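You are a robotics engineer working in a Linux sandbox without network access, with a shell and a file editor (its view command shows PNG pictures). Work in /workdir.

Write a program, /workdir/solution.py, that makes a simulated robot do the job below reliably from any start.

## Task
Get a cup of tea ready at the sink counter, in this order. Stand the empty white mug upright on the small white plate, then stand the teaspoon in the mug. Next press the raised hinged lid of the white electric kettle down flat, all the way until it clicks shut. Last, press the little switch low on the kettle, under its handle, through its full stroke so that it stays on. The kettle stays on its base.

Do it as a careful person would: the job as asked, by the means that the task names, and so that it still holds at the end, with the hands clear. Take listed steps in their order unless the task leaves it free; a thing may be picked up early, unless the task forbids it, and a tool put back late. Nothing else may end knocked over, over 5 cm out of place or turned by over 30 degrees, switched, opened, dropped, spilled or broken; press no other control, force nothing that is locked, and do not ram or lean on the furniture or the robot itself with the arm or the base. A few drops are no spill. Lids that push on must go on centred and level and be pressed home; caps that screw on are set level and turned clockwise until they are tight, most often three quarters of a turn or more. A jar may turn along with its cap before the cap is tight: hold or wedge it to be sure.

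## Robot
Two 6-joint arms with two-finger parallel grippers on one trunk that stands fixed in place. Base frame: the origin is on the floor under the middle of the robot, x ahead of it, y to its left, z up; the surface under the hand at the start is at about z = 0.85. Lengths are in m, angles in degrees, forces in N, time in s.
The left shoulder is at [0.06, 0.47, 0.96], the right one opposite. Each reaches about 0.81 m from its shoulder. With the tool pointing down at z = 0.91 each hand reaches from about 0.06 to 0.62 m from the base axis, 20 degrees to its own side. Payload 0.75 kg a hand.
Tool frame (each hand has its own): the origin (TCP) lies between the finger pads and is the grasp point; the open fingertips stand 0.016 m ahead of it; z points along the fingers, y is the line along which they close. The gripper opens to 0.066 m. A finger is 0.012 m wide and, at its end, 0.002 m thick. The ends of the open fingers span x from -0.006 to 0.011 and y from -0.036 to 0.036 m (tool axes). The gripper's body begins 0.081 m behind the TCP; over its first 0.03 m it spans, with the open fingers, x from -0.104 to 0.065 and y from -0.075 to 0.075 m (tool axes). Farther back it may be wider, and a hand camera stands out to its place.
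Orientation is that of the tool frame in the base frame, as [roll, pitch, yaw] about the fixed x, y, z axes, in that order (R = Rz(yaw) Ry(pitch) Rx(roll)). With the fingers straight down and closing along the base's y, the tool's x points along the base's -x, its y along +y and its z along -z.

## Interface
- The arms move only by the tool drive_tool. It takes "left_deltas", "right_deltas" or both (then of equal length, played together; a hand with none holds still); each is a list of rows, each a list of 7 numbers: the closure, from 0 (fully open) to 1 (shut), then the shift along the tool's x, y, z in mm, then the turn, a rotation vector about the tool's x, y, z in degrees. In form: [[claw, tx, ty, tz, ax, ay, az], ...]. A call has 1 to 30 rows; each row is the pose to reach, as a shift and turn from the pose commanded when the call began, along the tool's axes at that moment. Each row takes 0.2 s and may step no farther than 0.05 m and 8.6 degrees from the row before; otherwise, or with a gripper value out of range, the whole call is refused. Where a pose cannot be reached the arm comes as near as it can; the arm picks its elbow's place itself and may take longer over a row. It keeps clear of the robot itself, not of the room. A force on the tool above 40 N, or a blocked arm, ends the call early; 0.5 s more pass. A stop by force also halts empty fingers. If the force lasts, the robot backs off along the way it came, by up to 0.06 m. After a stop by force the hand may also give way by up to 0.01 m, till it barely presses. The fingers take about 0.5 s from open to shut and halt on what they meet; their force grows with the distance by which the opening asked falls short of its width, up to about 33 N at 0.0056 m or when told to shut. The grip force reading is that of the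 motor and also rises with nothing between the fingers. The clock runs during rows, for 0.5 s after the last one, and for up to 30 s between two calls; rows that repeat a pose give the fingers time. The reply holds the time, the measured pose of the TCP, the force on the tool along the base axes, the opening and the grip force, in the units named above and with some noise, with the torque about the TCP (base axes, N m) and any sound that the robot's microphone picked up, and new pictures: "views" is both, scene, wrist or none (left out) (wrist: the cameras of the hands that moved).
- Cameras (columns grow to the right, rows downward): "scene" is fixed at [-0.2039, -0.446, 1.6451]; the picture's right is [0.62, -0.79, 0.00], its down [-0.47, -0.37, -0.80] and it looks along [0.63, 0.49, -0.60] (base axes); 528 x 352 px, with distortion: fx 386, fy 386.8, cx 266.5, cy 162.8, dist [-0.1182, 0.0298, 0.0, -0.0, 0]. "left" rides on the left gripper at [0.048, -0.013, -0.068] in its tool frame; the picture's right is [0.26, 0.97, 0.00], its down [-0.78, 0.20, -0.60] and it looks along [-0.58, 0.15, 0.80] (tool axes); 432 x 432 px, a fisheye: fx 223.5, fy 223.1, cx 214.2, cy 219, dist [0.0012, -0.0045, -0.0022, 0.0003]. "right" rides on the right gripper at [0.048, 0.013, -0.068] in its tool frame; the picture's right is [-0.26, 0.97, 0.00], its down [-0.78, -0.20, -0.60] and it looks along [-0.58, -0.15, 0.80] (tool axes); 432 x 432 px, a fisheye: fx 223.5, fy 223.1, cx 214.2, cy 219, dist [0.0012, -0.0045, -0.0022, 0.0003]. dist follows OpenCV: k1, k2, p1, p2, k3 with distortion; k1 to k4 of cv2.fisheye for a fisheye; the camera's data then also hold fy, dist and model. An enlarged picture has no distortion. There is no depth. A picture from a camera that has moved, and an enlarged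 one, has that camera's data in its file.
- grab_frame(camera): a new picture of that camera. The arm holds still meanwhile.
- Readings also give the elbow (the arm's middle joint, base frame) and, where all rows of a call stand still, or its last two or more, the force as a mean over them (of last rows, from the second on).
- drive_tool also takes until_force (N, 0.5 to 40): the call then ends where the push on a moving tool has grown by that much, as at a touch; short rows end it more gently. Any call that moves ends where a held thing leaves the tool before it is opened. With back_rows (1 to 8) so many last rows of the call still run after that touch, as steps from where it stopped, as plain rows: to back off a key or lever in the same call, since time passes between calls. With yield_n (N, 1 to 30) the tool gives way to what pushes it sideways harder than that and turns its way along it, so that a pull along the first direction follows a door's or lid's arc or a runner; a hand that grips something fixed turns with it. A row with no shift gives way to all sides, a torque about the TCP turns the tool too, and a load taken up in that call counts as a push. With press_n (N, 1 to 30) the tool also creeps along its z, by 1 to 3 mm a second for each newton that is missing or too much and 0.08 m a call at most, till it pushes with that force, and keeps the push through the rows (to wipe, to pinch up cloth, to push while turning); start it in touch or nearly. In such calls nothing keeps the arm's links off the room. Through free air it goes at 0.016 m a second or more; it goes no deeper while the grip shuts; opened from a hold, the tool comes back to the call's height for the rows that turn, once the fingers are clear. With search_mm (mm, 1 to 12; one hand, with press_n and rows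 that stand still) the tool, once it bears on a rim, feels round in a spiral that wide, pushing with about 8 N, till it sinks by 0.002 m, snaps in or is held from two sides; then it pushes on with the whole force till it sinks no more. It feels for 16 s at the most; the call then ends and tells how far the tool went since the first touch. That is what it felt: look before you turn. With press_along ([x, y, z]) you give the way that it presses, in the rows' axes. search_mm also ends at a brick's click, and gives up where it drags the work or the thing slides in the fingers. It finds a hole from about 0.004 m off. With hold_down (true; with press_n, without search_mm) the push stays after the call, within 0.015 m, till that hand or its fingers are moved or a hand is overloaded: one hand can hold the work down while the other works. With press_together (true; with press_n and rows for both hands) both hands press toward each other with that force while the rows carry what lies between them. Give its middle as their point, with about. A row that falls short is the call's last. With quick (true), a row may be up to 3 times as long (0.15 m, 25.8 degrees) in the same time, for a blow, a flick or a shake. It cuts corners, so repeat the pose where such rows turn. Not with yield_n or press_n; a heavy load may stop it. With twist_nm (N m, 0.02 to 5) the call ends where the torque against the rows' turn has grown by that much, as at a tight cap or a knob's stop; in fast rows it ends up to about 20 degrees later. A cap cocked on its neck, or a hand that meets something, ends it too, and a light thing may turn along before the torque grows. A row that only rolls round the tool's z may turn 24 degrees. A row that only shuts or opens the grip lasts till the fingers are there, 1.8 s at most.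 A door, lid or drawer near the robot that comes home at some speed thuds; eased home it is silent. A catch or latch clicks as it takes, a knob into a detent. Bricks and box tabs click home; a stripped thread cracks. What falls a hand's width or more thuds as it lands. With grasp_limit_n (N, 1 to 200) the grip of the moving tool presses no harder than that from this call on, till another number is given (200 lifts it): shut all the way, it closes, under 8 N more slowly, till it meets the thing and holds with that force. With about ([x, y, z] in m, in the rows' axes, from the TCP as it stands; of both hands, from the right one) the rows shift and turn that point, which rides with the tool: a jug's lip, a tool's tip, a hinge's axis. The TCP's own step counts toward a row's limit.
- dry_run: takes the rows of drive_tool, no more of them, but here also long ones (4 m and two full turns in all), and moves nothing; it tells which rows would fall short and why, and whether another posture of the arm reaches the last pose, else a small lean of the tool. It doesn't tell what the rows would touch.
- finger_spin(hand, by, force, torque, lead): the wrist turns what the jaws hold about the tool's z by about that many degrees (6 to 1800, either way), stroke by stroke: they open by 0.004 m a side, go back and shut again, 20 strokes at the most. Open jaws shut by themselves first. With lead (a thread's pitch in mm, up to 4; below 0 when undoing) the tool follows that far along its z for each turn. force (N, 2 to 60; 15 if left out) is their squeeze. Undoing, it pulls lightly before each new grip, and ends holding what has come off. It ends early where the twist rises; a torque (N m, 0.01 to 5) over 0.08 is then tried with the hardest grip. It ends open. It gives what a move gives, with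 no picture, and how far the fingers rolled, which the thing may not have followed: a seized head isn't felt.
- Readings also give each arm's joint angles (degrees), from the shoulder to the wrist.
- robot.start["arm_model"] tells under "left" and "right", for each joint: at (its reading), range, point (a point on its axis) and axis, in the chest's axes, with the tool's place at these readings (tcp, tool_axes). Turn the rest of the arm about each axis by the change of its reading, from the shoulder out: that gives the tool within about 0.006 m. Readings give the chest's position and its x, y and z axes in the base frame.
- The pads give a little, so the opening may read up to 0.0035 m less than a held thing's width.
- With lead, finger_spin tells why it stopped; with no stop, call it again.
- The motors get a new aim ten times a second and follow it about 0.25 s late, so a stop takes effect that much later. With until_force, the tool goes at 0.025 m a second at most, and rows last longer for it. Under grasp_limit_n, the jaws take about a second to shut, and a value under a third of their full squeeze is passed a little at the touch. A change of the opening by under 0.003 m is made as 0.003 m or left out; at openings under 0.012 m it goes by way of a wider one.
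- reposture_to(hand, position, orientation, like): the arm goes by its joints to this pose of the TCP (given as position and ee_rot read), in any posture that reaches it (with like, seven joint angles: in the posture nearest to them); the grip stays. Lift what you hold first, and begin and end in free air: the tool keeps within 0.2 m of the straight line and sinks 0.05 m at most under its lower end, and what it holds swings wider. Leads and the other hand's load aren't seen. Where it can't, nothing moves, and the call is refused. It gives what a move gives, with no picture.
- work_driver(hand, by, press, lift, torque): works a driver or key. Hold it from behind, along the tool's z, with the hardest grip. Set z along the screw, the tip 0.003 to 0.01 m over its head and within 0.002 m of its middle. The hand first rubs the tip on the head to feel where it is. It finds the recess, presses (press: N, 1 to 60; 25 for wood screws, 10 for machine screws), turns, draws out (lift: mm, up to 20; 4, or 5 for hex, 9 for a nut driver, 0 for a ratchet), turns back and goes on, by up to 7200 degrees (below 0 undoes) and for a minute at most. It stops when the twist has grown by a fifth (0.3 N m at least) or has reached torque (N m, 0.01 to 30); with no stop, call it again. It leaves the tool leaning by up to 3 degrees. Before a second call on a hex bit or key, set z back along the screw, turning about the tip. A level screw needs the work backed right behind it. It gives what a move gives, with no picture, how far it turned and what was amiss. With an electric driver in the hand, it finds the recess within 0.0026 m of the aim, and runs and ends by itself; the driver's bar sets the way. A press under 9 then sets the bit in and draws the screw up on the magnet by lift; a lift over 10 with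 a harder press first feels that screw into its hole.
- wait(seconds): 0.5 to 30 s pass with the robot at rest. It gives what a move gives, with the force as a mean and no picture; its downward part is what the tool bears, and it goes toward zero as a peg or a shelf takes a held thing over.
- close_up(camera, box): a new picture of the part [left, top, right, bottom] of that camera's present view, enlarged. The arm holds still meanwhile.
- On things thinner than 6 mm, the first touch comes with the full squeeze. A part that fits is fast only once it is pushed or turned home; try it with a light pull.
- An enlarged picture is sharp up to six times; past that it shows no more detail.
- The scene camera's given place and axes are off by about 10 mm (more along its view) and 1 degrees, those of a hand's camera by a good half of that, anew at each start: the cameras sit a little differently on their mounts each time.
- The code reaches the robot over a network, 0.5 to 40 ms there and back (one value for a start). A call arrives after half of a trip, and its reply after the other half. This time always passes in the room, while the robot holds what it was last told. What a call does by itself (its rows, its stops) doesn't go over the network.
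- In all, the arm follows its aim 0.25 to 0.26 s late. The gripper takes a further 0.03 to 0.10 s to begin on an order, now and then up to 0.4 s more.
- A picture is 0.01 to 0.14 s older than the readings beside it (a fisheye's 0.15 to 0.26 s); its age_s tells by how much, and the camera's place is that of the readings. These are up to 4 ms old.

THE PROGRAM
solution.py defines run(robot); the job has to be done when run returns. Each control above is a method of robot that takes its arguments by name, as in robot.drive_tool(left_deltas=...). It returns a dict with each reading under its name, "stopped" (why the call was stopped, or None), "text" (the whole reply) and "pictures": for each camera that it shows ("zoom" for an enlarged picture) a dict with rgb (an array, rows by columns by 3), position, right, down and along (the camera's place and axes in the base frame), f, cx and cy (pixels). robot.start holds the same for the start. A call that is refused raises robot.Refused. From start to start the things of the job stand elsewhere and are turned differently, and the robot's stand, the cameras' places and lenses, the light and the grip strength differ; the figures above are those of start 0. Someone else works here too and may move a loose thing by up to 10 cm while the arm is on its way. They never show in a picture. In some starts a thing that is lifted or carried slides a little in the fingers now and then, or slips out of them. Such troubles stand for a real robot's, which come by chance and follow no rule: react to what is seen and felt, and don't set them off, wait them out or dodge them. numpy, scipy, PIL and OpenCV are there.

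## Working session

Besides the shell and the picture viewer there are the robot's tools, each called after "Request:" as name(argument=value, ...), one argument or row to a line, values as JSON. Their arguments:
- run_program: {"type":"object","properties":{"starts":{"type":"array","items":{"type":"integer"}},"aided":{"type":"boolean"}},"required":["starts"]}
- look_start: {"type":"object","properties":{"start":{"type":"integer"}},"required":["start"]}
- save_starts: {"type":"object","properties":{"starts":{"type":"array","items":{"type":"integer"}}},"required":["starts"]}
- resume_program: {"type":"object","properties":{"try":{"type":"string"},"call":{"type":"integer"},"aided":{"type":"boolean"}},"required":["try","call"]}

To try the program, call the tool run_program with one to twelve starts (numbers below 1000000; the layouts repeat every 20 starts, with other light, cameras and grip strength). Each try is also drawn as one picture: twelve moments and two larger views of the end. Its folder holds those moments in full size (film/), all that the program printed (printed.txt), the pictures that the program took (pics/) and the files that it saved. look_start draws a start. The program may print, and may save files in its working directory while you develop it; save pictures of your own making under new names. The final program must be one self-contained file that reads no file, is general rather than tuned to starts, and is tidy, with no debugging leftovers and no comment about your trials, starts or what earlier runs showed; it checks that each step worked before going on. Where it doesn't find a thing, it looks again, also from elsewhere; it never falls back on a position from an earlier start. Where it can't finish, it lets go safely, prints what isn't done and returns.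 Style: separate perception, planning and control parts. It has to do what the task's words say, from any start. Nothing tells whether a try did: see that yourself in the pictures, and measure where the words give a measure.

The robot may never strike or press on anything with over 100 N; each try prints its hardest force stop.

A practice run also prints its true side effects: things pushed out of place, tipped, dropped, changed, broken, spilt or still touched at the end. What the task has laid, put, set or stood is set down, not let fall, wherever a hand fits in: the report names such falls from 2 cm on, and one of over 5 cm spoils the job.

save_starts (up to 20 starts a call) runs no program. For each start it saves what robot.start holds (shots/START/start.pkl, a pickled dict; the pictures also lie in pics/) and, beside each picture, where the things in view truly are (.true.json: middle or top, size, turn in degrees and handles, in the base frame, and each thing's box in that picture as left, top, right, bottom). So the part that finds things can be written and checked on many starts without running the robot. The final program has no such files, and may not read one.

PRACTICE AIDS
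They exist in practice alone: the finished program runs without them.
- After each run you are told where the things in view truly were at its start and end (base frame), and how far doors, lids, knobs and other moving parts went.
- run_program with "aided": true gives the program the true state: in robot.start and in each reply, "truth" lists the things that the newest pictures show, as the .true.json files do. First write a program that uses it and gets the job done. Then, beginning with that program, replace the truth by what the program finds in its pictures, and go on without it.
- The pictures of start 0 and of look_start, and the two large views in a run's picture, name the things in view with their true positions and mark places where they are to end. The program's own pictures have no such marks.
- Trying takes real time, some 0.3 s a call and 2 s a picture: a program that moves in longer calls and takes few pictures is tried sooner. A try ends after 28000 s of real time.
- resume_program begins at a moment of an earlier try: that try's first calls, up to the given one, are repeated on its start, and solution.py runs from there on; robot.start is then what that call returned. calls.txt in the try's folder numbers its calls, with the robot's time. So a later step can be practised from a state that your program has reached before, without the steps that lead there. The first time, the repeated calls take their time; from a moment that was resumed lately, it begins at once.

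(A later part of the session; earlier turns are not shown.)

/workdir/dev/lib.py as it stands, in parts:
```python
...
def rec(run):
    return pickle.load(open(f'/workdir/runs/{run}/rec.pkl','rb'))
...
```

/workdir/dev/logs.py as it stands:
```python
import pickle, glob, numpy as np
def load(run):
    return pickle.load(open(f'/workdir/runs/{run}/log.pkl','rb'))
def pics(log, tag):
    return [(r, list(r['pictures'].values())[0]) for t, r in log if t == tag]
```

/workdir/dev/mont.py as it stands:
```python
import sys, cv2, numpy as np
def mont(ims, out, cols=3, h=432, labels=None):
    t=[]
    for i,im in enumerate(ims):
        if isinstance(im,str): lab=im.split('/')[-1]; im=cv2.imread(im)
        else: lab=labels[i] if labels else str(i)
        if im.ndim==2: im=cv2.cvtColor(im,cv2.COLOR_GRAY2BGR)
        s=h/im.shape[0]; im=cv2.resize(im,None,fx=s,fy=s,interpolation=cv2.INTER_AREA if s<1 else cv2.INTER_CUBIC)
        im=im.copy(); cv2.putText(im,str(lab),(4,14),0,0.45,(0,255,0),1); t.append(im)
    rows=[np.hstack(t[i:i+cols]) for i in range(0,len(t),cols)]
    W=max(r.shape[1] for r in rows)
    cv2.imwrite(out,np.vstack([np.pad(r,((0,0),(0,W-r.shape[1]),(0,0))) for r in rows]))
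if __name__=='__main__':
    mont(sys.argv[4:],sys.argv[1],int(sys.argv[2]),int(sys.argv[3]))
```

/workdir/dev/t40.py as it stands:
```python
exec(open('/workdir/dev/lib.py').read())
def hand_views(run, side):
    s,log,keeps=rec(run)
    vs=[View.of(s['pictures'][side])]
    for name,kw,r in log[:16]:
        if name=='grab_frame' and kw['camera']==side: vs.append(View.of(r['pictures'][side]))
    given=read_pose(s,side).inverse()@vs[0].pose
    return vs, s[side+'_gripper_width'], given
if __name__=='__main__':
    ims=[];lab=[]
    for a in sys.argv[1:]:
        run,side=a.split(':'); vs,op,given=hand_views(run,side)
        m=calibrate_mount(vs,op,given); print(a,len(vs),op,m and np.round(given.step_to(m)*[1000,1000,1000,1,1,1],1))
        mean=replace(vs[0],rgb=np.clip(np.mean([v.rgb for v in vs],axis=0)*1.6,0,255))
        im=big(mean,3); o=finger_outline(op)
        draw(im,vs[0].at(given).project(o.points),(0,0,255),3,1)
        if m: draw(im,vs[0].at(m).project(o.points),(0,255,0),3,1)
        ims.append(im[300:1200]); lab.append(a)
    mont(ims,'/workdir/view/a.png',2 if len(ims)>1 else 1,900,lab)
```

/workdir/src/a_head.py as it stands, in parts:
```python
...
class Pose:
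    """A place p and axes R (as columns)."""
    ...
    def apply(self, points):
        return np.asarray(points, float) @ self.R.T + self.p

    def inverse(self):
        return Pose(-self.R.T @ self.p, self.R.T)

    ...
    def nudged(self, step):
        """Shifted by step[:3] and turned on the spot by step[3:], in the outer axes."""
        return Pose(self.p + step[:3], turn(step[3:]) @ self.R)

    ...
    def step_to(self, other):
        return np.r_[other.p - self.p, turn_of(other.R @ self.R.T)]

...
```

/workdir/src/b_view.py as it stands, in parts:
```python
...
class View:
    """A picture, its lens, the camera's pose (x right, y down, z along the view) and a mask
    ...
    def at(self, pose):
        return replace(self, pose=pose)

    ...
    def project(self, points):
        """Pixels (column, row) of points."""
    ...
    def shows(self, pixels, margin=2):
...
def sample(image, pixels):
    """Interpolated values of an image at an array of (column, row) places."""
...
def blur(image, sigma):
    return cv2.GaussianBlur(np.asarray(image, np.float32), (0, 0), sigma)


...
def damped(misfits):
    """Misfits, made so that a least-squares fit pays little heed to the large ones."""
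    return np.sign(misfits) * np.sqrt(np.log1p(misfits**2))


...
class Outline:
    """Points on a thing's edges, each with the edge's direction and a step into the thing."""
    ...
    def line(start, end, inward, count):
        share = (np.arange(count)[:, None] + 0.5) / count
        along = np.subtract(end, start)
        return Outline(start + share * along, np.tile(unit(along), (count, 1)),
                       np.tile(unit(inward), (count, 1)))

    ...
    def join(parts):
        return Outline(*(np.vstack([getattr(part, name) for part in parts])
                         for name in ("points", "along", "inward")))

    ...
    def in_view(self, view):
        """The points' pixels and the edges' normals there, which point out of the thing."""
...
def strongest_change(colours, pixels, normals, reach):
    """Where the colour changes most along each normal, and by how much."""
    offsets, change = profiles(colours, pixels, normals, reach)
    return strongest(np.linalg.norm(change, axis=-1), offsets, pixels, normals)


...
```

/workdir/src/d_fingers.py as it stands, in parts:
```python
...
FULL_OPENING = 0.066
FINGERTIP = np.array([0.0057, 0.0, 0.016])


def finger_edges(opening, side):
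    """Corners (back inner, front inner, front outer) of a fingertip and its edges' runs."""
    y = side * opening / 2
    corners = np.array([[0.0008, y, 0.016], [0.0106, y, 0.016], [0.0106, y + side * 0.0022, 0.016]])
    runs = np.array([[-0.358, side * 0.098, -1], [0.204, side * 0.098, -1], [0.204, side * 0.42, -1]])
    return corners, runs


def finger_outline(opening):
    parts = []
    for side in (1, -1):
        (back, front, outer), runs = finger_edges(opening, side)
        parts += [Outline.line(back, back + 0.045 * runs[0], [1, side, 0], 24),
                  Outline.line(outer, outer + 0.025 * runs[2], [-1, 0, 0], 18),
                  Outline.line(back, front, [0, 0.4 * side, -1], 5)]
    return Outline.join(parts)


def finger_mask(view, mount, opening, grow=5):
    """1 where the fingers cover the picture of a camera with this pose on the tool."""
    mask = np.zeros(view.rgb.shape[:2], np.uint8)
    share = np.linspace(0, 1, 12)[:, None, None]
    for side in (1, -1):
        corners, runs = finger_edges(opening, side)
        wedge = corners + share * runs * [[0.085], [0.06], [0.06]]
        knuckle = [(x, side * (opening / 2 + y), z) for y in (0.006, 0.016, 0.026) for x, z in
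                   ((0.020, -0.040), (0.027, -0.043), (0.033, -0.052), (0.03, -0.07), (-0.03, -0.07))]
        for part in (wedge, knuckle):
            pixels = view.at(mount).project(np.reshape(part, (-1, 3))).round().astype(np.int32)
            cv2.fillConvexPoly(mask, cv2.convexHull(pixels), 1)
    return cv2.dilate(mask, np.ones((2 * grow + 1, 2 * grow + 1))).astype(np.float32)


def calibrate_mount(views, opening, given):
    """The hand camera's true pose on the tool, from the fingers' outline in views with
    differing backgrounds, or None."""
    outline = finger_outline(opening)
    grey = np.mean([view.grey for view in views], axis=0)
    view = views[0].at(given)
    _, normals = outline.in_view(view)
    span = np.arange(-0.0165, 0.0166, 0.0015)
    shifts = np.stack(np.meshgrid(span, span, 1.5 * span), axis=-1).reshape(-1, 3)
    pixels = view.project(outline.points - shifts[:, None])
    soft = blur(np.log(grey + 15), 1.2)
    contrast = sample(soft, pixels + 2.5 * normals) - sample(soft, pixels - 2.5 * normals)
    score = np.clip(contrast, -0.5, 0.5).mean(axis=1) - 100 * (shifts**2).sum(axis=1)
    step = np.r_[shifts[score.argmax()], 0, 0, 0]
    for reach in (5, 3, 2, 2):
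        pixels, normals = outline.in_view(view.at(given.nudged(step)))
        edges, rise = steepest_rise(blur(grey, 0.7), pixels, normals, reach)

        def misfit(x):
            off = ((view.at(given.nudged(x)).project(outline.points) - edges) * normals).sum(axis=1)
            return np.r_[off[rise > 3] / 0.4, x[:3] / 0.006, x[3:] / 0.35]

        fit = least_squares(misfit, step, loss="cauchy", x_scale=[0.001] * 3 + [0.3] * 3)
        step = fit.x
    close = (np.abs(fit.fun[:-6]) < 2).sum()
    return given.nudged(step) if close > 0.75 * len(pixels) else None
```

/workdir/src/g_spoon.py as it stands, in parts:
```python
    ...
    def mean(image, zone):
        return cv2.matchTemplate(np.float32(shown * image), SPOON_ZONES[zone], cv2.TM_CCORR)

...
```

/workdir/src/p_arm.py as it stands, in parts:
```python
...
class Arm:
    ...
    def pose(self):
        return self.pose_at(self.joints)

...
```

```bash
cd /workdir; cp -r src /tmp/src_012; python3 - <<'EOF'
s=open('src/d_fingers.py').read()
a=s.index('def finger_outline'); b=s.index('def finger_mask')
s=s[:a]+'''def finger_outline(opening):
    """The edges of both fingers, and of the window in each finger's inner face."""
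    parts = []
    for side in (1, -1):
        (back, front, outer), runs = finger_edges(opening, side)
        apex, heel, kink, toe = ([x, side * (opening / 2 + 0.098 * depth), 0.016 - depth]
                                 for x, depth in FINGER_WINDOW)
        parts += [Outline.line(back, back + 0.062 * runs[0], [1, 0, 0], 28),
                  Outline.line(outer, outer + 0.025 * runs[2], [-1, 0, 0], 18),
                  Outline.line(back, front, [0, 0, -1], 5),
                  Outline.line(apex, heel, [-1, 0, 0], 20),
                  Outline.line(apex, kink, [1, 0, 0], 20),
                  Outline.line(heel, toe, [0, 0, -1], 10)]
    return Outline.join(parts)


'''+s[b:]
a=s.index('def calibrate_mount')
s=s[:a]+'''def likely_mounts(colours, view, outline, count):
    """Shifts of the view's camera that lay the outline on edges, the likeliest first."""
    _, normals = outline.in_view(view)
    span = np.arange(-0.0168, 0.0169, 0.0014)
    shifts = np.stack(np.meshgrid(span, span, 1.6 * span), axis=-1) @ view.pose.R.T
    soft, scores = blur(colours, 1.6), []
    for layer in shifts:
        pixels = view.project(outline.points - layer[..., None, :])
        change = sample(soft, pixels + 3 * normals) - sample(soft, pixels - 3 * normals)
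        change = np.linalg.norm(ndimage.uniform_filter1d(change, 5, axis=2), axis=-1)
        scores.append((np.minimum(change, 0.3) * view.shows(pixels)).mean(axis=-1))
    scores = np.array(scores)
    peaks = scores == ndimage.maximum_filter(scores, 3)
    return shifts[peaks][np.argsort(-scores[peaks])[:count]]


def fit_mount(colours, view, outline, shift):
    """(share of the outline that agrees, camera pose) of a fit that begins at this shift."""
    step = np.r_[shift, 0, 0, 0]

    def misfit(x):
        off = ((view.at(view.pose.nudged(x)).project(outline.points) - edges) * normals).sum(axis=1)
        return np.r_[damped(off[clear] / 0.5), x[:3] / 0.007, x[3:] / 0.5]

    for reach in (5, 4, 3, 3):
        pixels, normals = outline.in_view(view.at(view.pose.nudged(step)))
        edges, change = strongest_change(colours, pixels, normals, reach)
        shown = view.shows(pixels, 6)
        clear = shown & (change > 0.05)
        step = least_squares(misfit, step, x_scale=[0.001] * 3 + [0.3] * 3, ftol=1e-4).x
    agree = (np.abs(misfit(step)[:-6]) < damped(1.6)).sum()
    return agree / max(shown.sum(), 0.8 * len(shown)), view.pose.nudged(step)


def calibrate_mount(views, opening, given):
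    """The hand camera's true pose on the tool, from the fingers' outline in views with
    differing backgrounds, or None."""
    colours = blur(np.mean([np.log(view.rgb + 15) for view in views], axis=0), 0.6)
    view, outline = replace(views[0], pose=given, hidden=None), finger_outline(opening)
    share, mount = max((fit_mount(colours, view, outline, shift)
                        for shift in likely_mounts(colours, view, outline, 6)), key=lambda fit: fit[0])
    return mount if share > 0.6 else None


'''
s=s.replace("FINGERTIP = np.array([0.0057, 0.0, 0.016])\n","FINGERTIP = np.array([0.0057, 0.0, 0.016])\nFINGER_WINDOW = [(0.0045, 0.0185), (-0.0145, 0.0717), (0.0130, 0.0593), (0.0100, 0.0717)]\n")
open('src/d_fingers.py','w').write(s)
EOF
cat > dev/t42.py <<'EOF'
exec(open('/workdir/dev/t40.py').read().split("if __name__")[0])
import os,re
runs={}
for d in sorted(glob.glob('/workdir/runs/*/rec.pkl')):
    r=d.split('/')[-2]
    if int(r[:3])>=9: runs[r.split('_')[1]]=r
data=[]
for r in runs.values():
    old=re.findall(r'mount (.*)',open(f'/workdir/runs/{r}/notes.txt').read())
    for k,side in enumerate(('right','left')):
        vs,op,given=hand_views(r,side); data.append((r,side,[(v.rgb.astype(np.uint8),v.pose.p,v.pose.R,v.focal,v.centre,v.model,v.dist) for v in vs],op,(given.p,given.R),old[k] if len(old)>k else ''))
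pickle.dump(data,open('/workdir/dev/mounts.pkl','wb')); print(len(data))
EOF
python3 dev/t42.py
cat > dev/t43.py <<'EOF'
exec(open('/workdir/dev/lib.py').read())
F=[]; _f=fit_mount
def fit_mount(*a):
    o=_f(*a); F.append(o); return o
def show(vs,op,given):
    del F[:]; t=time.time(); calibrate_mount(vs,op,given); sh,m=max(F,key=lambda f:f[0])
    other=max([f[0] for f in F if np.linalg.norm(f[1].p-m.p)>0.002],default=0)
    return '%s sh %.2f other %.2f rank %d %.1fs'%(np.round(given.step_to(m)*[1000,1000,1000,1,1,1],1).tolist(),sh,other,[np.linalg.norm(f[1].p-m.p)<0.001 for f in F].index(True),time.time()-t),m
for r,side,vs,op,given,old in pickle.load(open('/workdir/dev/mounts.pkl','rb')):
    vs=[View(v[0].astype(np.float32),Pose(v[1],v[2]),*v[3:]) for v in vs]; given=Pose(*given)
    a,m=show(vs,op,given); b,m1=show(vs[:1],op,given)
    print(r[9:],side[0],a,'| old',old,'| single d%.1f'%(1000*np.linalg.norm(m.p-m1.p)),b[b.index('sh'):-5])
EOF
python3 dev/t43.py
```

```text
28
0 r [1.6, 1.8, 2.1, 0.2, -0.9, 0.0] sh 0.95 other 0.56 rank 0 0.7s | old [1.4, 2.1, 1.8, 0.3, -0.6, 0.1] | single d0.1 sh 0.91 other 0.56 rank 0
0 l [2.1, -7.0, 4.0, -0.3, -0.6, 0.5] sh 0.96 other 0.61 rank 0 0.6s | old [1.4, -8.0, 3.8, -0.6, -0.1, -0.1] | single d0.9 sh 0.93 other 0.48 rank 0
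5 r [4.5, -1.2, -2.7, -0.1, 0.1, -0.6] sh 0.95 other 0.55 rank 0 0.7s | old [4.2, -0.8, -2.7, 0.1, 0.2, -0.5] | single d0.4 sh 0.94 other 0.58 rank 0
5 l [-1.1, 2.4, -0.5, 0.0, -0.9, -0.1] sh 0.95 other 0.53 rank 0 0.6s | old [-1.3, 1.9, -0.8, -0.2, -0.7, -0.3] | single d0.2 sh 0.90 other 0.54 rank 0
1 r [2.0, -3.1, -15.4, 0.2, 0.3, -0.1] sh 0.85 other 0.58 rank 0 0.6s | old [1.4, -2.6, -15.6, 0.4, 0.6, 0.0] | single d0.1 sh 0.85 other 0.52 rank 0
1 l [2.4, -1.2, 4.9, -0.8, -0.4, 0.5] sh 0.78 other 0.51 rank 0 0.7s | old None | single d0.7 sh 0.88 other 0.50 rank 0
10 r [-3.9, -3.1, 9.3, 0.2, -0.0, -0.4] sh 0.85 other 0.56 rank 0 0.6s | old [-4.1, -3.1, 9.3, 0.2, 0.1, -0.4] | single d0.3 sh 0.86 other 0.58 rank 0
10 l [-4.1, 3.0, 4.1, 0.1, -1.0, 0.2] sh 0.81 other 0.49 rank 0 0.6s | old None | single d0.4 sh 0.94 other 0.58 rank 0
15 r [5.2, -1.2, -6.5, -0.5, 0.3, -0.5] sh 0.77 other 0.40 rank 0 0.7s | old [4.8, -0.9, -6.2, -0.4, 0.4, -0.3] | single d0.3 sh 0.85 other 0.63 rank 0
15 l [-0.3, -4.2, 2.3, 0.2, -0.1, 0.4] sh 0.88 other 0.55 rank 1 0.7s | old [-0.6, -4.9, 1.7, -0.0, 0.2, 0.0] | single d0.6 sh 0.96 other 0.56 rank 0
19 r [-1.8, 6.4, -7.9, -0.3, -0.2, -0.1] sh 0.85 other 0.56 rank 0 0.6s | old [-2.0, 6.9, -8.3, -0.1, -0.1, -0.0] | single d0.5 sh 0.91 other 0.54 rank 0
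19 l [1.0, 0.7, -5.4, -0.3, -0.7, 0.5] sh 0.81 other 0.55 rank 0 0.6s | old [-4.1, -1.3, 4.9, -0.2, -0.1, 0.6] | single d1.0 sh 0.94 other 0.58 rank 0
3 r [4.6, 7.5, -0.3, -0.4, -0.6, -0.3] sh 0.99 other 0.51 rank 0 0.6s | old [4.3, 7.8, -0.8, -0.3, -0.4, -0.3] | single d0.1 sh 0.95 other 0.49 rank 0
3 l [4.7, 0.7, -3.3, -0.8, -0.0, -0.1] sh 0.96 other 0.55 rank 0 0.7s | old [4.1, -0.6, -3.5, -1.2, 0.3, -0.7] | single d0.9 sh 0.90 other 0.56 rank 0
4 r [-1.9, -5.9, 0.5, -0.3, -0.3, 0.1] sh 0.94 other 0.55 rank 0 0.8s | old [-2.1, -5.6, 0.5, -0.1, -0.2, 0.1] | single d0.3 sh 0.96 other 0.56 rank 0
4 l [-4.7, 5.8, 0.3, 0.1, -0.0, 0.4] sh 0.90 other 0.50 rank 0 0.6s | old [-4.8, 5.2, 0.3, -0.2, 0.0, 0.2] | single d0.4 sh 0.93 other 0.49 rank 0
7 r [-2.2, -0.8, 6.5, 0.4, -0.4, 0.1] sh 0.98 other 0.56 rank 0 0.6s | old [-2.4, -0.6, 6.3, 0.5, -0.2, 0.1] | single d0.1 sh 0.93 other 0.64 rank 0
7 l [-0.3, -0.4, 1.7, -0.4, 0.1, 0.6] sh 0.91 other 0.55 rank 0 0.6s | old [-0.5, -0.9, 1.5, -0.5, 0.3, 0.4] | single d0.1 sh 0.92 other 0.47 rank 0
8 r [-0.5, 3.9, -8.1, -0.1, -0.0, 0.1] sh 0.88 other 0.57 rank 0 0.7s | old [-0.5, 4.1, -8.1, -0.0, -0.1, 0.2] | single d0.1 sh 0.88 other 0.65 rank 0
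8 l [0.5, -0.1, 7.9, -0.7, -0.5, -0.2] sh 0.87 other 0.53 rank 0 0.7s | old [-0.0, -0.9, 7.6, -1.0, -0.1, -0.6] | single d0.2 sh 0.93 other 0.58 rank 0
11 r [-3.6, 1.3, -6.7, -0.1, -0.3, -0.6] sh 0.94 other 0.53 rank 0 0.6s | old [-4.0, 1.8, -6.7, 0.2, -0.1, -0.4] | single d0.5 sh 0.93 other 0.62 rank 0
11 l [1.5, -3.3, 2.2, 0.0, -0.1, 0.5] sh 0.88 other 0.45 rank 0 0.6s | old None | single d0.6 sh 0.83 other 0.53 rank 0
12 r [6.2, 3.9, -5.3, -0.4, 0.0, -0.3] sh 0.97 other 0.58 rank 0 0.6s | old [6.0, 4.2, -5.8, -0.4, 0.2, -0.2] | single d0.1 sh 0.96 other 0.61 rank 0
12 l [5.7, 0.4, -4.6, -0.1, -0.4, 0.2] sh 0.85 other 0.60 rank 0 0.6s | old [5.5, -0.3, -4.5, -0.2, -0.3, -0.2] | single d0.6 sh 0.96 other 0.52 rank 0
2 r [3.7, 6.8, -16.5, -0.9, -0.5, -0.3] sh 0.97 other 0.62 rank 0 0.6s | old [3.2, 7.2, -17.1, -0.7, -0.2, -0.1] | single d0.2 sh 0.94 other 0.58 rank 0
2 l [-0.3, 6.5, 4.3, -0.5, 0.0, 0.8] sh 0.81 other 0.51 rank 0 0.7s | old [-0.4, 5.6, 4.5, -0.7, 0.1, 0.2] | single d0.3 sh 0.87 other 0.57 rank 0
9 r [3.3, -0.8, -9.2, -0.5, 0.0, -0.9] sh 0.90 other 0.60 rank 0 0.6s | old [-2.3, 4.3, 4.8, 0.2, 0.2, 1.1] | single d0.1 sh 0.95 other 0.61 rank 0
9 l [5.8, -6.2, 3.2, -0.2, -0.0, 0.1] sh 0.85 other 0.55 rank 0 0.7s | old None | single d0.4 sh 0.98 other 0.71 rank 0
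```

```bash
cd /workdir; python3 - <<'EOF'
s=open('src/d_fingers.py').read()
a=s.index('def fit_mount')
s=s[:a]+'''def fit_mount(colours, view, outline, shift):
    """(share of the outline that agrees, step of the camera) of a fit that begins at shift."""
    step = np.r_[shift, 0, 0, 0]

    def misfit(x):
        off = ((view.at(view.pose.nudged(x)).project(outline.points) - edges) * normals).sum(axis=1)
        return np.r_[damped(off[clear] / 0.5), x[:3] / 0.007, x[3:] / 0.5]

    for reach in (5, 4, 3, 3):
        pixels, normals = outline.in_view(view.at(view.pose.nudged(step)))
        edges, change = strongest_change(colours, pixels, normals, reach)
        shown = view.shows(pixels, 6)
        clear = shown & (change > 0.05)
        step = least_squares(misfit, step, x_scale=[0.001] * 3 + [0.3] * 3, ftol=1e-4).x
    agree = (np.abs(misfit(step)[:-6]) < damped(1.6)).sum()
    return agree / max(shown.sum(), 0.8 * len(shown)), step


def calibrate_mount(views, opening, given):
    """The hand camera's true pose on the tool, from the fingers in its views, or None."""
    outline, fits = finger_outline(opening), []
    for view in views:
        colours, view = blur(np.log(view.rgb + 15), 0.6), replace(view, pose=given, hidden=None)
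        fits += [fit_mount(colours, view, outline, shift)
                 for shift in likely_mounts(colours, view, outline, 4)]
    _, best = max(fits, key=lambda fit: fit[0])
    steps = [step for share, step in fits
             if share > 0.7 and np.linalg.norm(step[:3] - best[:3]) < 0.002]
    return given.nudged(np.mean(steps, axis=0)) if steps else None


'''
open('src/d_fingers.py','w').write(s)
EOF
cat > dev/t43.py <<'EOF'
exec(open('/workdir/dev/lib.py').read())
import re
F=[]; _f=fit_mount
def fit_mount(*a):
    o=_f(*a); F.append(o); return o
for r,side,vs,op,given,old in pickle.load(open('/workdir/dev/mounts.pkl','rb')):
    vs=[View(v[0].astype(np.float32),Pose(v[1],v[2]),*v[3:]) for v in vs]; given=Pose(*given)
    del F[:]; m=calibrate_mount(vs,op,given); d=''
    if old!='None':
        o=given.nudged(np.array([float(x) for x in re.findall(r'-?\d+\.\d*',old)])/[1000,1000,1000,1,1,1]); d=1000*(o.apply(m.inverse().apply(FINGERTIP))-FINGERTIP)
    pr=[l for l in open(f'/workdir/runs/{r}/notes.txt') if 'press' in l and float(l.split()[2])<9] if side=='right' else []
    print(r[9:],side[0],np.round(given.step_to(m)*[1000,1000,1000,1,1,1],1),[round(max(f[0] for f in F[k:k+4]),2) for k in (0,4,8)],'tip',d if isinstance(d,str) else d.round(1),[p.split()[-1] for p in pr])
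EOF
python3 dev/t43.py | sed 's/np.float64//g'; grep -c '!! .*stopped' runs/012_*/notes.txt
```

```text
0 r [ 1.7  1.7  2.1  0.2 -0.9  0. ] [(0.91), (0.95), (0.95)] tip [ 0.2  0.1 -0.1] ['-0.7/17']
0 l [ 1.8 -7.7  3.9 -0.4 -0.5  0. ] [(0.93), (0.95), (0.91)] tip [0.1 0.  0.1] []
5 r [ 4.6 -1.2 -2.7 -0.  -0.  -0.6] [(0.94), (0.93), (0.94)] tip [-0.   0.1  0.1] ['0.3/15']
5 l [-1.1  2.3 -0.5 -0.  -0.9 -0.2] [(0.9), (0.91), (0.96)] tip [ 0.1 -0.  -0.2] []
1 r [  1.9  -3.1 -15.5   0.2   0.4  -0.2] [(0.85), (0.92), (0.81)] tip [-0.1  0.1  0.1] ['1.3/13']
1 l [ 2.3 -1.7  4.8 -0.9 -0.3  0.1] [(0.88), (0.87), (0.93)] tip  []
10 r [-3.9 -3.   9.2  0.3 -0.  -0.4] [(0.86), (0.75), (0.87)] tip [-0.   0.1  0.2] ['3.0/4', '-0.4/6']
10 l [-4.2  2.9  4.   0.1 -0.8  0.1] [(0.94), (0.79), (0.88)] tip  []
15 r [ 5.2 -1.9 -6.6 -0.7  0.3 -0.8] [(0.85), (0.82), (0.76)] tip [-0.2  0.1  0.4] ['0.9/14']
15 l [-0.5 -4.7  2.3  0.1 -0.1  0. ] [(0.96), (0.58), (0.94)] tip [ 0.3 -0.  -0.4] []
19 r [-1.8  6.6 -7.8 -0.1 -0.2 -0.1] [(0.91), (0.89), (0.93)] tip [ 0.1  0.2 -0.4] ['-0.7/23']
19 l [ 0.9  0.1 -5.4 -0.3 -0.6  0.1] [(0.94), (0.93), (0.94)] tip [-4.3 -2.  10.7] []
3 r [ 4.7  7.5 -0.3 -0.4 -0.7 -0.4] [(0.95), (0.91), (0.95)] tip [ 0.1  0.1 -0.4] ['-0.8/18']
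3 l [ 4.5  0.  -3.3 -0.9 -0.  -0.5] [(0.9), (0.94), (0.89)] tip [ 0.1 -0.  -0. ] []
4 r [-1.9 -5.8  0.5 -0.2 -0.4  0.1] [(0.96), (0.94), (0.96)] tip [ 0.  -0.   0.1] ['0.8/13']
4 l [-4.6  5.8  0.4  0.  -0.2  0.4] [(0.93), (0.9), (0.91)] tip [ 0.1 -0.1  0. ] []
7 r [-2.1 -0.9  6.5  0.3 -0.4  0.1] [(0.93), (0.88), (0.93)] tip [ 0.1 -0.  -0. ] ['0.4/9']
7 l [-0.3 -0.5  1.6 -0.4  0.1  0.5] [(0.92), (0.91), (0.87)] tip [ 0.1 -0.2 -0. ] []
8 r [-0.3  3.7 -8.1 -0.1 -0.1  0. ] [(0.88), (0.86), (0.85)] tip [-0.1  0.1 -0. ] ['-0.0/12', '-0.0/17']
8 l [ 0.5 -0.2  7.8 -0.7 -0.6 -0.3] [(0.93), (0.87), (0.94)] tip [ 0.2 -0.1  0. ] []
11 r [-3.6  1.5 -6.7  0.1 -0.3 -0.5] [(0.93), (0.91), (0.86)] tip [ 0.  -0.   0.1] ['0.4/18']
11 l [ 1.3 -3.9  2.2 -0.   0.   0.1] [(0.83), (0.92), (0.9)] tip  []
12 r [ 6.2  3.8 -5.3 -0.4  0.  -0.3] [(0.96), (0.9), (0.98)] tip [ 0.1  0.2 -0.3] ['0.3/18']
12 l [ 5.6 -0.1 -4.6 -0.2 -0.4 -0.1] [(0.96), (0.94), (0.96)] tip [ 0.1 -0.1  0.1] []
2 r [  3.7   6.9 -16.5  -0.8  -0.6  -0.3] [(0.94), (0.94), (0.92)] tip [ 0.2 -0.  -0.4] ['0.1/13']
2 l [-0.3  6.1  4.3 -0.5  0.   0.6] [(0.87), (0.89), (0.94)] tip [-0.  -0.1  0.3] []
9 r [ 3.4 -0.8 -9.2 -0.5 -0.1 -0.9] [(0.95), (0.93), (0.89)] tip [-4.8  2.4 14. ] []
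9 l [ 6.1 -5.8  3.1 -0.2 -0.   0.4] [(0.98), (0.92), (0.82)] tip  []
runs/012_start10/notes.txt:0
runs/012_start11/notes.txt:0
runs/012_start12/notes.txt:0
runs/012_start19/notes.txt:0
runs/012_start2/notes.txt:0
runs/012_start9/notes.txt:5
```

```bash
cd /workdir; cat dev/slips.py; cat src/n_room.py
```

```text
exec(open('/workdir/dev/lib.py').read())
for run in sys.argv[1:]:
    s,log,k=rec(run); g=None
    for i,(n,kw,r) in enumerate(log,1):
        if 'grasp_limit_n' in kw: side='left' if 'left_deltas' in kw else 'right'; g=(i,r['time'],np.array(r[side+'_position']))
        if r.get('stopped') and 'left the tool' in r['stopped']:
            print(run,i,side,'after %.1f s'%(r['time']-g[1]),'moved',np.round(1000*(r[side+'_position']-g[2])),r['stopped'][:18],r.get('heard'),[ (t['name'],t['centre'],t['yaw'],t.get('tilt')) for t in r.get('truth') or [] if t['name'] in('teaspoon','white mug')])
# ======================================================================================
# Planning: keeping clear of things
# ======================================================================================


@dataclass(frozen=True)
class Block:
    """An upright obstacle: a box, widened by radius. The fingers may meet a touched one."""
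    middle: tuple
    top: float
    radius: float = 0.0
    half: tuple = (0.0, 0.0)
    bottom: float = 0.0
    touched: bool = False

    def distance(self, points):
        off = np.abs(points[:, :2] - np.asarray(self.middle)[:2]) - self.half
        beside = (np.linalg.norm(np.maximum(off, 0), axis=1) + np.minimum(off.max(axis=1), 0)
                  - self.radius)
        above = np.maximum(points[:, 2] - self.top, self.bottom - points[:, 2])
        return (np.hypot(np.maximum(beside, 0), np.maximum(above, 0))
                + np.minimum(np.maximum(beside, above), 0))


COUNTER = Block((0.6, 0.0), COUNTER_Z, half=(0.38, 2.0), touched=True)
WALL = Block((1.195, 0.0), 3.0, half=(0.5, 2.0))
WINDOW_FRAME = Block((1.155, 0.0), 3.0, half=(0.5, 2.0), bottom=1.12)
TAP = Block((0.7, 0.5), 1.22, half=(0.2, 0.12), bottom=0.98)

HAND_BALLS = np.array([[0, -0.055, -0.098, 0.028], [0, 0, -0.098, 0.030], [0, 0.055, -0.098, 0.028],
                       [0.048, 0, -0.082, 0.024], [-0.085, 0, -0.108, 0.034],
                       [-0.045, 0, -0.135, 0.026], [0, 0, -0.145, 0.040], [0, 0, -0.195, 0.045]])
FINGER_BALLS = np.array([[0.0057, 0.001, 0.011, 0.005], [0.004, 0.006, -0.008, 0.011],
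                         [0.002, 0.014, -0.034, 0.019], [0.0, 0.016, -0.060, 0.026]])


def room_blocks(jug_flank):
    """The room, with the jug and all to the right of it as one block."""
    flank = -0.48 if jug_flank is None else jug_flank + 0.015
    return [COUNTER, WALL, WINDOW_FRAME, TAP, Block((0.65, flank - 1.0), 1.01, half=(0.32, 1.0))]


def kettle_blocks(kettle, lid=LID_OPEN, touched=False):
    blocks = [Block(kettle.p, COUNTER_Z + 0.12, KETTLE_BASE_RADIUS - 0.004),
              Block(kettle.p, COUNTER_Z + 0.22, 0.070),
              Block(kettle.apply([0.105, 0, 0]), COUNTER_Z + 0.205, 0.026),
              Block(kettle.apply([-0.075, 0, 0]), COUNTER_Z + 0.225, 0.016, bottom=COUNTER_Z + 0.17),
              Block(kettle.apply([-0.012, 0, 0]), COUNTER_Z + 0.243, 0.014)]
    if lid > 15:
        blocks.append(Block(kettle.apply([0.05, 0, 0]), COUNTER_Z + 0.312, 0.052,
                            bottom=COUNTER_Z + 0.21))
    return [replace(block, touched=touched) for block in blocks]


def mug_blocks(mug, touched=False):
    top = mug.foot[2] + MUG_HEIGHT
    if mug.handle is None:
        handle = Block(mug.foot, top - 0.006, 0.078, touched=touched)
    else:
        handle = Block(mug.foot + 0.06 * level(mug.handle), top - 0.006, 0.018, touched=touched)
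    return [Block(mug.foot, top, MUG_RADIUS + 0.002, touched=touched), handle]


def plate_block(plate):
    return Block(plate, plate[2] + PLATE_HEIGHT, PLATE_RADIUS)


def spoon_balls(spoon):
    return np.column_stack([spoon.apply([[x, 0, 0.003] for x in (-0.05, -0.015, 0.02, 0.046)]),
                            [0.016, 0.016, 0.016, 0.018]])


def spoon_blocks(spoon):
    return [Block(ball[:2], ball[2] + 0.012, ball[3]) for ball in spoon_balls(spoon)]


def clearance(side, q, blocks, opening=0.035, load=()):
    """The least gap between the blocks and the arm at joint angles q, with a load of balls."""
    elbow, wrist, tool = arm_frames(side, q)
    fingers = FINGER_BALLS + [0, opening / 2, 0, 0]
    balls = np.vstack([fingers, fingers * [1, -1, 1, 1], HAND_BALLS, *load])
    middles = np.vstack([tool.apply(balls[:, :3]), np.linspace(wrist, elbow, 7)[1:]])
    radii = np.r_[balls[:, 3], np.full(6, 0.04)]
    return min((block.distance(middles) - radii)[2 * len(fingers) * block.touched:].min()
               for block in blocks)


def merit(side, pose, blocks):
    """How well the arm can take this pose: under 0 it cannot, 1 is with ease."""
    q = joints_for(side, pose)
    room = joint_room(q) / 15
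    if room < 0:
        return room
    return min(room, (clearance(side, q, blocks) - 0.004) / 0.025, 1.0)


def path_merit(side, poses, blocks):
    """The merit of a path's worst pose; under 0 if the arm would have to flip on it."""
    steps = np.abs(np.diff([joints_for(side, pose) for pose in poses], axis=0))
    return -1.0 if steps.max() > 45 else min(merit(side, pose, blocks) for pose in poses)


def route_clearance(side, route, blocks, *hand):
    return min(clearance(side, q, blocks, *hand) for a, b in zip(route, route[1:])
               for q in np.linspace(a, b, max(14, int(np.abs(b - a).max() / 8))))


def plan_route(side, start, goal, blocks, *hand):
    """Joint angles to swing through from start to goal, the goal included, or None."""
    def lifted(q, shift):
        pose = tool_pose(side, q)
        back = unit((SHOULDER[side] - pose.p) * [1, 1, 0])
        moved = joints_for(side, pose.shifted(shift[0] * back + shift[1] * UP))
        return moved if np.abs(moved - q).max() < 90 and joint_room(moved) > -5 else q

    def gap(route):
        return route_clearance(side, [start] + route, blocks, *hand)

    wanted = min(0.03, 0.9 * clearance(side, start, blocks, *hand),
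                 0.9 * clearance(side, goal, blocks, *hand))
    routes = [[goal]]
    for shift in ((0.04, 0.03), (0.05, 0.09), (0.12, 0.06), (0.12, 0.15)):
        first, last = lifted(start, shift), lifted(goal, shift)
        routes += [[last, goal], [first, goal], [first, last, goal]]
    routes.append([first, np.r_[first[0], HOME[1:]], np.r_[last[0], HOME[1:]], last, goal])
    for route in routes:
        if gap(route) >= wanted - 0.001:
            return route
    best = max(routes, key=gap)
    return best if gap(best) > min(0.008, wanted - 0.005) else None
```

```bash
cd /workdir; cat src/e_things.py; cat src/f_kettle.py; sed -n 14,60p runs/012_start19/notes.txt | grep -v match
```

```text
# ======================================================================================
# Perception: mug and plate, by the edge between their white enamel and their dark rim
# ======================================================================================

MUG_RADIUS, MUG_HEIGHT, MUG_FLOOR = 0.039, 0.078, 0.006
MUG_HANDLE = [(0.044, 0.066), (0.058, 0.066), (0.069, 0.058), (0.072, 0.044), (0.069, 0.031),
              (0.057, 0.023), (0.044, 0.021)]
PLATE_RADIUS, PLATE_HEIGHT, PLATE_FLOOR = 0.080, 0.020, 0.006


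@dataclass(frozen=True)
class Rim:
    """The circle where a thing's white ends, and its height above the thing's foot."""
    radius: float
    height: float


MUG_RIM = Rim(0.0391, 0.0775)
PLATE_RIM = Rim(0.0785, 0.0180)


def search_rim(views, rim, grid, foot_z):
    """The pose of the upright rim that shows most clearly on the grid."""
    z = foot_z + rim.height
    colours, shown = rectify(views, grid.points(z))
    shown = cv2.erode(shown.astype(np.uint8), np.ones((7, 7)))
    dx, dy = np.gradient(blur(np.log(colours[..., :2].mean(axis=2) + 15), 0.0008 / grid.cell))
    edge = np.hypot(dx, dy)
    gain = shown * np.minimum(edge / (80 * grid.cell), 1) / np.maximum(edge, 1e-6)
    radius = rim.radius / grid.cell
    half = int(radius + 5)
    i, j = np.mgrid[-half:half + 1, -half:half + 1]
    r = np.maximum(np.hypot(i, j), 1e-6)
    ring = np.exp(-0.5 * ((r - radius) * grid.cell / 0.0008)**2)
    ring /= ring.sum()
    score = -sum(cv2.filter2D(d * gain, -1, (ring * k / r).astype(np.float32),
                              borderType=cv2.BORDER_CONSTANT) for d, k in ((dx, i), (dy, j)))
    return Pose(grid.place(np.unravel_index(score.argmax(), score.shape), z), np.eye(3))


def fit_rim(view, rim, guess, slack, reach=0.003):
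    """The rim's pose in one view, and the share of its part in view that agrees.

    slack tells how far (x, y, z in m, then tilt in degrees) it may well lie off the guess.
    """
    outline = Outline.circle(rim.radius)
    grey = blur(view.rgb[..., :2].mean(axis=2), 0.6)
    scale = np.r_[slack, slack[3]]
    size = view.pixel_size(guess.p)
    step = np.zeros(5)

    def pose_at(x):
        return guess.nudged(np.r_[x, 0])

    for width in (reach, reach / 2, reach / 3):
        pixels, normals = outline.placed(pose_at(step)).in_view(view)
        edges, drop = steepest_rise(-grey, pixels, normals, max(2.0, width / size))
        usable = view.shows(edges, 3) & (drop > 0.25 * (sample(grey, edges) + 15))

        def misfit(x):
            off = ((view.project(pose_at(x).apply(outline.points)) - edges) * normals).sum(axis=1)
            return np.r_[damped(off[usable] * size / 0.0004), x / scale]

        step = least_squares(misfit, step, x_scale=[0.001] * 3 + [1] * 2).x
    close = np.abs(misfit(step)[:-5]) < damped(max(3.0, 0.7 * size / 0.0004))
    return pose_at(step), close.sum() / max(view.shows(pixels, 3).sum(), 0.5 * len(pixels))


def refind_rim(view, rim, guess):
    """The pose of a rim that may have shifted and tipped from the guess, or None."""
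    slack = [0.01, 0.01, 0.01, 12.0]
    pose, share = fit_rim(view, rim, guess, slack, 0.004)
    if share < 0.85:
        starts = [guess.nudged(np.array([x, y, z, 0, 0, 0])) for x, y, z in
                  product((-0.008, 0, 0.008), (-0.008, 0, 0.008), (0, -0.012))]
        pose, share = max((fit_rim(view, rim, start, slack, 0.006) for start in starts),
                          key=lambda fit: fit[1])
    return pose if share > 0.6 else None


def fit_standing_rim(view, rim, guess):
    """Where an upright rim at the guess's height stands, and the share of it that was seen."""
    sight = guess.p - view.pose.p
    pose, share = fit_rim(view, rim, guess, [0.008, 0.008, 0.008, 1.0])
    middle = view.on_level(view.project(pose.p), guess.p[2])
    fits = np.linalg.norm(middle - pose.p) < 0.004 + 0.03 * np.linalg.norm(sight)
    return middle, share * (fits and angle_between(pose.R[:, 2], UP) < 8)


def find_rim(views, rim, grid, foot_z=COUNTER_Z, least=0.7):
    """Where the foot of the upright thing with this rim stands, or None."""
    guess = search_rim(views, rim, grid, foot_z)
    middle, share = max((fit_standing_rim(view, rim, guess) for view in views),
                        key=lambda fit: fit[1])
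    return middle - rim.height * UP if share >= least else None


def handle_evidence(view, place):
    """How clearly the handle of a mug at this place shows at each heading, in steps of 5."""
    colour = np.log(view.rgb + 15)
    cream = blur(1.5 * colour[..., :2].mean(axis=2) - colour[..., 2], 0.7)
    evidence = []
    for heading in range(0, 360, 5):
        foot = Pose(place, turn(heading * UP))
        eye = foot.inverse().apply(view.pose.p)
        edges = Outline.tube(MUG_HANDLE, 0.0055, eye, 16)
        free = ~overlaps_body(edges.points, eye, [0.043, 0.043], [0.0, MUG_HEIGHT])
        free &= view.shows(view.project(foot.apply(edges.points)))
        gain = contrast(cream, view, edges.placed(foot), 0.003)
        evidence.append((free * np.clip(gain / 0.15, -1, 1)).sum() / max(free.sum(), 14))
    return np.array(evidence)


@dataclass(frozen=True)
class Mug:
    """Where the mug stands, and its handle's heading if that is known."""
    foot: np.ndarray
    handle: float = None

    @property
    def rim(self):
        return self.foot + MUG_RIM.height * UP


def find_mug(views, grid, foot_z=COUNTER_Z, least=0.7):
    foot = find_rim(views, MUG_RIM, grid, foot_z, least)
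    if foot is None:
        return None
    evidence = np.max([handle_evidence(view, foot) for view in views], axis=0)
    return Mug(foot, 5.0 * evidence.argmax() if evidence.max() > 0.52 else None)


# ======================================================================================
# Perception: the kettle. Its frame stands under its middle, with x towards the handle.
# ======================================================================================

KETTLE_HEIGHTS = [0.024, 0.060, 0.110, 0.160, 0.210]
KETTLE_RADII = [0.0760, 0.0760, 0.0715, 0.0660, 0.0570]
KETTLE_BASE_RADIUS = 0.0845
KETTLE_MOUTH = Rim(0.0526, 0.214)
KETTLE_HANDLE = [(0.070, 0.195), (0.090, 0.196), (0.108, 0.182), (0.120, 0.156), (0.116, 0.119),
                 (0.110, 0.083), (0.099, 0.070), (0.086, 0.065)]
LID_HINGE = np.array([0.0592, 0.0, 0.215])
LID_OPEN = 82.0
SWITCH_HINGE = np.array([0.0653, 0.0, 0.039])
SWITCH_STROKE = 14.0


def lid_frame(kettle, angle):
    """The lid's frame: on its hinge, and as the kettle's when it is shut."""
    return kettle @ Pose(LID_HINGE, turn([0, angle, 0]))


def switch_frame(kettle, angle):
    return kettle @ Pose(SWITCH_HINGE, turn([0, angle, 0]))


def kettle_body_edges(eye):
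    """The flanks and the near halves of the base and the mouth, seen from eye."""
    z = np.linspace(0.035, 0.20, 24)
    radius = np.interp(z, KETTLE_HEIGHTS, KETTLE_RADII)
    slope = np.gradient(radius, z)
    spread = np.degrees(np.arccos(np.clip(
        (radius + slope * (eye[2] - z)) / np.hypot(eye[0], eye[1]), -1, 1)))
    parts = []
    for side in (1, -1):
        out = level(heading_of(eye) + side * spread)
        parts.append(Outline(radius[:, None] * out + z[:, None] * UP,
                             slope[:, None] * out + UP, -out))
    out = level(heading_of(eye) + np.linspace(-75, 75, 24))
    for radius, z in ((KETTLE_BASE_RADIUS, 0.002), (KETTLE_MOUTH.radius, KETTLE_MOUTH.height)):
        parts.append(Outline(radius * out + z * UP, np.cross(UP, out), -out))
    return Outline.join(parts)


def switch_edges(angle):
    near, far, half = 0.0266, 0.0548, 0.013
    sides = [Outline.line(np.array([near, s * half, 0]), [far, s * half, 0], [0, -s, 0], 8)
             for s in (1, -1)]
    end = Outline.line(np.array([far, -half, 0]), [far, half, 0], [-1, 0, 0], 8)
    return Outline.join(sides + [end]).placed(Pose(SWITCH_HINGE, turn([0, angle, 0])))


def kettle_handle_edges(eye):
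    """The handle and the switch, where they do not overlap the body."""
    edges = Outline.join([Outline.tube(KETTLE_HANDLE, 0.011, eye, 24), switch_edges(0.0)])
    return edges.only(~overlaps_body(edges.points, eye, np.add(KETTLE_RADII, 0.003),
                                     KETTLE_HEIGHTS))


def search_kettle(view, grid):
    """The place on the grid where a white body with a dark top shows most clearly."""
    sigma = max(0.8, 0.25 * grid.cell / view.pixel_size(MAP_MIDDLE))
    white = blur(np.log(view.rgb.min(axis=2) + 15), sigma)
    sign = np.repeat([1, 1, 1, -1], 24)

    def evidence(place):
        edges = kettle_body_edges(view.pose.p - place).placed(Pose(place, np.eye(3)))
        return np.clip(sign * contrast(white, view, edges, 0.6 * grid.cell) / 0.5,
                       -1, 1).sum()

    return max(grid.points().reshape(-1, 3), key=evidence)


def kettle_edges(eye):
    return Outline.join([kettle_body_edges(eye), kettle_handle_edges(eye)])


def refine_kettle(views, guess):
    """The best of several fits that start turned a little from the guess, or None."""
    fits = [fit_on_counter(views, kettle_edges, guess.slid(0, 0, swing), 0.004)
            for swing in (0, -3, 3, -6, 6)]
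    kettle, share = max(fits, key=lambda fit: fit[1])
    return kettle if share > 0.55 else None


def find_kettle(view, near):
    """The kettle's pose in a close view that shows it near this place, or None."""
    place = search_kettle(view, Grid.around(near, 0.036, 0.006))
    body, _ = fit_on_counter([view], kettle_body_edges, Pose(place, np.eye(3)), 0.006)
    colours = blur(np.log(view.rgb + 15), 1.0)

    def evidence(pose):
        edges = kettle_handle_edges(pose.inverse().apply(view.pose.p))
        return edge_evidence(colours, view, edges.placed(pose), 0.003)

    guess = max((Pose(body.p, turn(heading * UP)) for heading in range(0, 360, 3)), key=evidence)
    return refine_kettle([view], guess)


def lid_edges():
    """The lid's round edge, its straight front and its knob, in its own frame."""
    disc = Outline.circle(0.0555, 0.001, 72).placed(Pose(np.array([-0.0585, 0, 0]), np.eye(3)))
    front = Outline.line(np.array([-0.090, -0.042, 0.002]), [-0.090, 0.042, 0.002], [1, 0, 0], 20)
    knob = Outline.circle(0.011, 0.021, 16).placed(Pose(np.array([-0.0715, 0, 0]), np.eye(3)))
    return Outline.join([disc.only(disc.points[:, 0] > -0.090), front, knob])


def lid_angle(view, kettle):
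    """How far the lid stands open in this view."""
    colours = blur(np.log(view.rgb + 15), 0.8)
    edges = lid_edges()
    return float(max(np.arange(0, LID_OPEN + 6, 2), key=lambda angle: edge_evidence(
        colours, view, edges.placed(lid_frame(kettle, angle)), 0.0015)))


def lamp_is_lit(view, kettle):
    """Whether a bright spot shows on the dark switch."""
    u, w = np.meshgrid(np.linspace(0.031, 0.050, 20), np.linspace(-0.008, 0.008, 17))
    face = np.column_stack([u.ravel(), w.ravel(), np.full(u.size, 0.004)])
    pixels = view.project(switch_frame(kettle, SWITCH_STROKE).apply(face))
    if not view.shows(pixels).all():
        return False
    blue = sample(view.rgb, pixels)[:, 2]
    return bool(blue.max() > max(150, 2.5 * np.percentile(blue, 25)))


[24] > stand_mug_on_plate
[24] plan_mug_onto_plate Move left tilt 30 y-1 top -69 -77 m0.59
[31]   sight l 437 [-5, 2, 19, -4, 1, 1] tip [532, 36, 1022] open 66.0
[31]   rim mug  [1.0]
[31] find_mug Mug[564.9, 57.7, 850.0] 100.0
[40]   sight l 264 [1, -2, 1, 0, 0, 0] tip [536, 35, 955] open 34.1
[40]   rim mug  [1.0]
[40] find_mug Mug[564.9, 57.8, 850.0] None
[46]   sight l 229 [0, 0, 0, 0, 0, 0] tip [534, 37, 933] open 34.1
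[46]   rim mug  [1.0]
[46] find_mug Mug[565.0, 57.9, 850.0] 25.0
[49]   sight l 165 [0, 1, -2, 0, 0, 0] tip [534, 38, 905] open 34.1
[49]   rim mug  [0.99]
[49] find_mug Mug[564.1, 61.6, 850.0] None
[56]   sight l 160 [0, 0, 1, 0, 0, 0] tip [533, 42, 940] open 6.5
[56] held P[561.3, 66.9, 962.7]h0z[-0.12, 0.09, 0.99] moved [-3.9, 6.7, 4.7, -5.0, -6.3, -0.0] 0.92 1
[60]   sight l 71 [-1, -4, 4, 0, 0, 0] tip [327, -19, 945] open 6.5
[60] held P[357.9, 1.6, 968.7]h-8z[-0.12, 0.12, 0.99] moved [-0.1, 0.2, 0.2, -0.6, 0.1, -0.0] 0.92 1
[65]   sight l 53 [2, -1, 0, 0, 0, 0] tip [327, -20, 920] open 6.5
[65] held P[361.3, -1.3, 941.9]h-8z[0.0, -0.0, 1.0] moved [-0.0, 0.0, 0.0, -0.0, -0.0, 0.0] 0.92 1
[72] press 59.8 57.4/7 57.4/14 57.2/12
[82]   rim plate [360.3, -178.7, 850.0] [1.0, 1.0, 0.02]
[82]   rim mug  [0.14, 0.19, 0.0]
[82] find_mug None
[82]   rim mug  [0.67, 0.99, 1.0]
[82] find_mug Mug[359.6, -0.3, 850.0] 95.0
[82] plan_mug_onto_plate Move right tilt 18 y-1 top 77 64 m0.88
[90]   sight r 440 [3, -5, -2, -1, 1, 0] tip [401, -5, 999] open 66.0
[90]   rim mug  [1.0]
[90] find_mug Mug[358.8, -0.9, 850.0] None
[95]   sight r 212 [0, 0, 0, 0, 0, 0] tip [394, -4, 952] open 34.1
[95]   rim mug  [0.19]
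[95] find_mug None
[95] > recover the mug is not where it was
[104]   rim plate [360.3, -178.7, 850.0] [1.0, 1.0, 0.02]
[104]   rim mug  [0.04, 0.0, 0.0]
[104] find_mug None
[104]   rim mug  [0.0, 0.96, 0.96]
[104] find_mug Mug[383.5, 79.2, 850.0] 95.0
[104] plan_mug_onto_plate Move right tilt 24 y+1 top 89 74 m0.65
[112]   sight r 394 [1, 0, 0, 0, 0, 0] tip [352, 91, 1005] open 66.0
[112]   rim mug  [1.0]
[112] find_mug Mug[383.4, 78.4, 850.0] 95.0
[117]   sight r 276 [0, 0, 1, 0, 0, 0] tip [347, 85, 952] open 34.1
[117]   rim mug  [1.0]
[117] find_mug Mug[383.5, 78.6, 850.0] 95.0
[125]   sight r 243 [0, 0, 0, 0, 0, 0] tip [346, 86, 933] open 34.1
```

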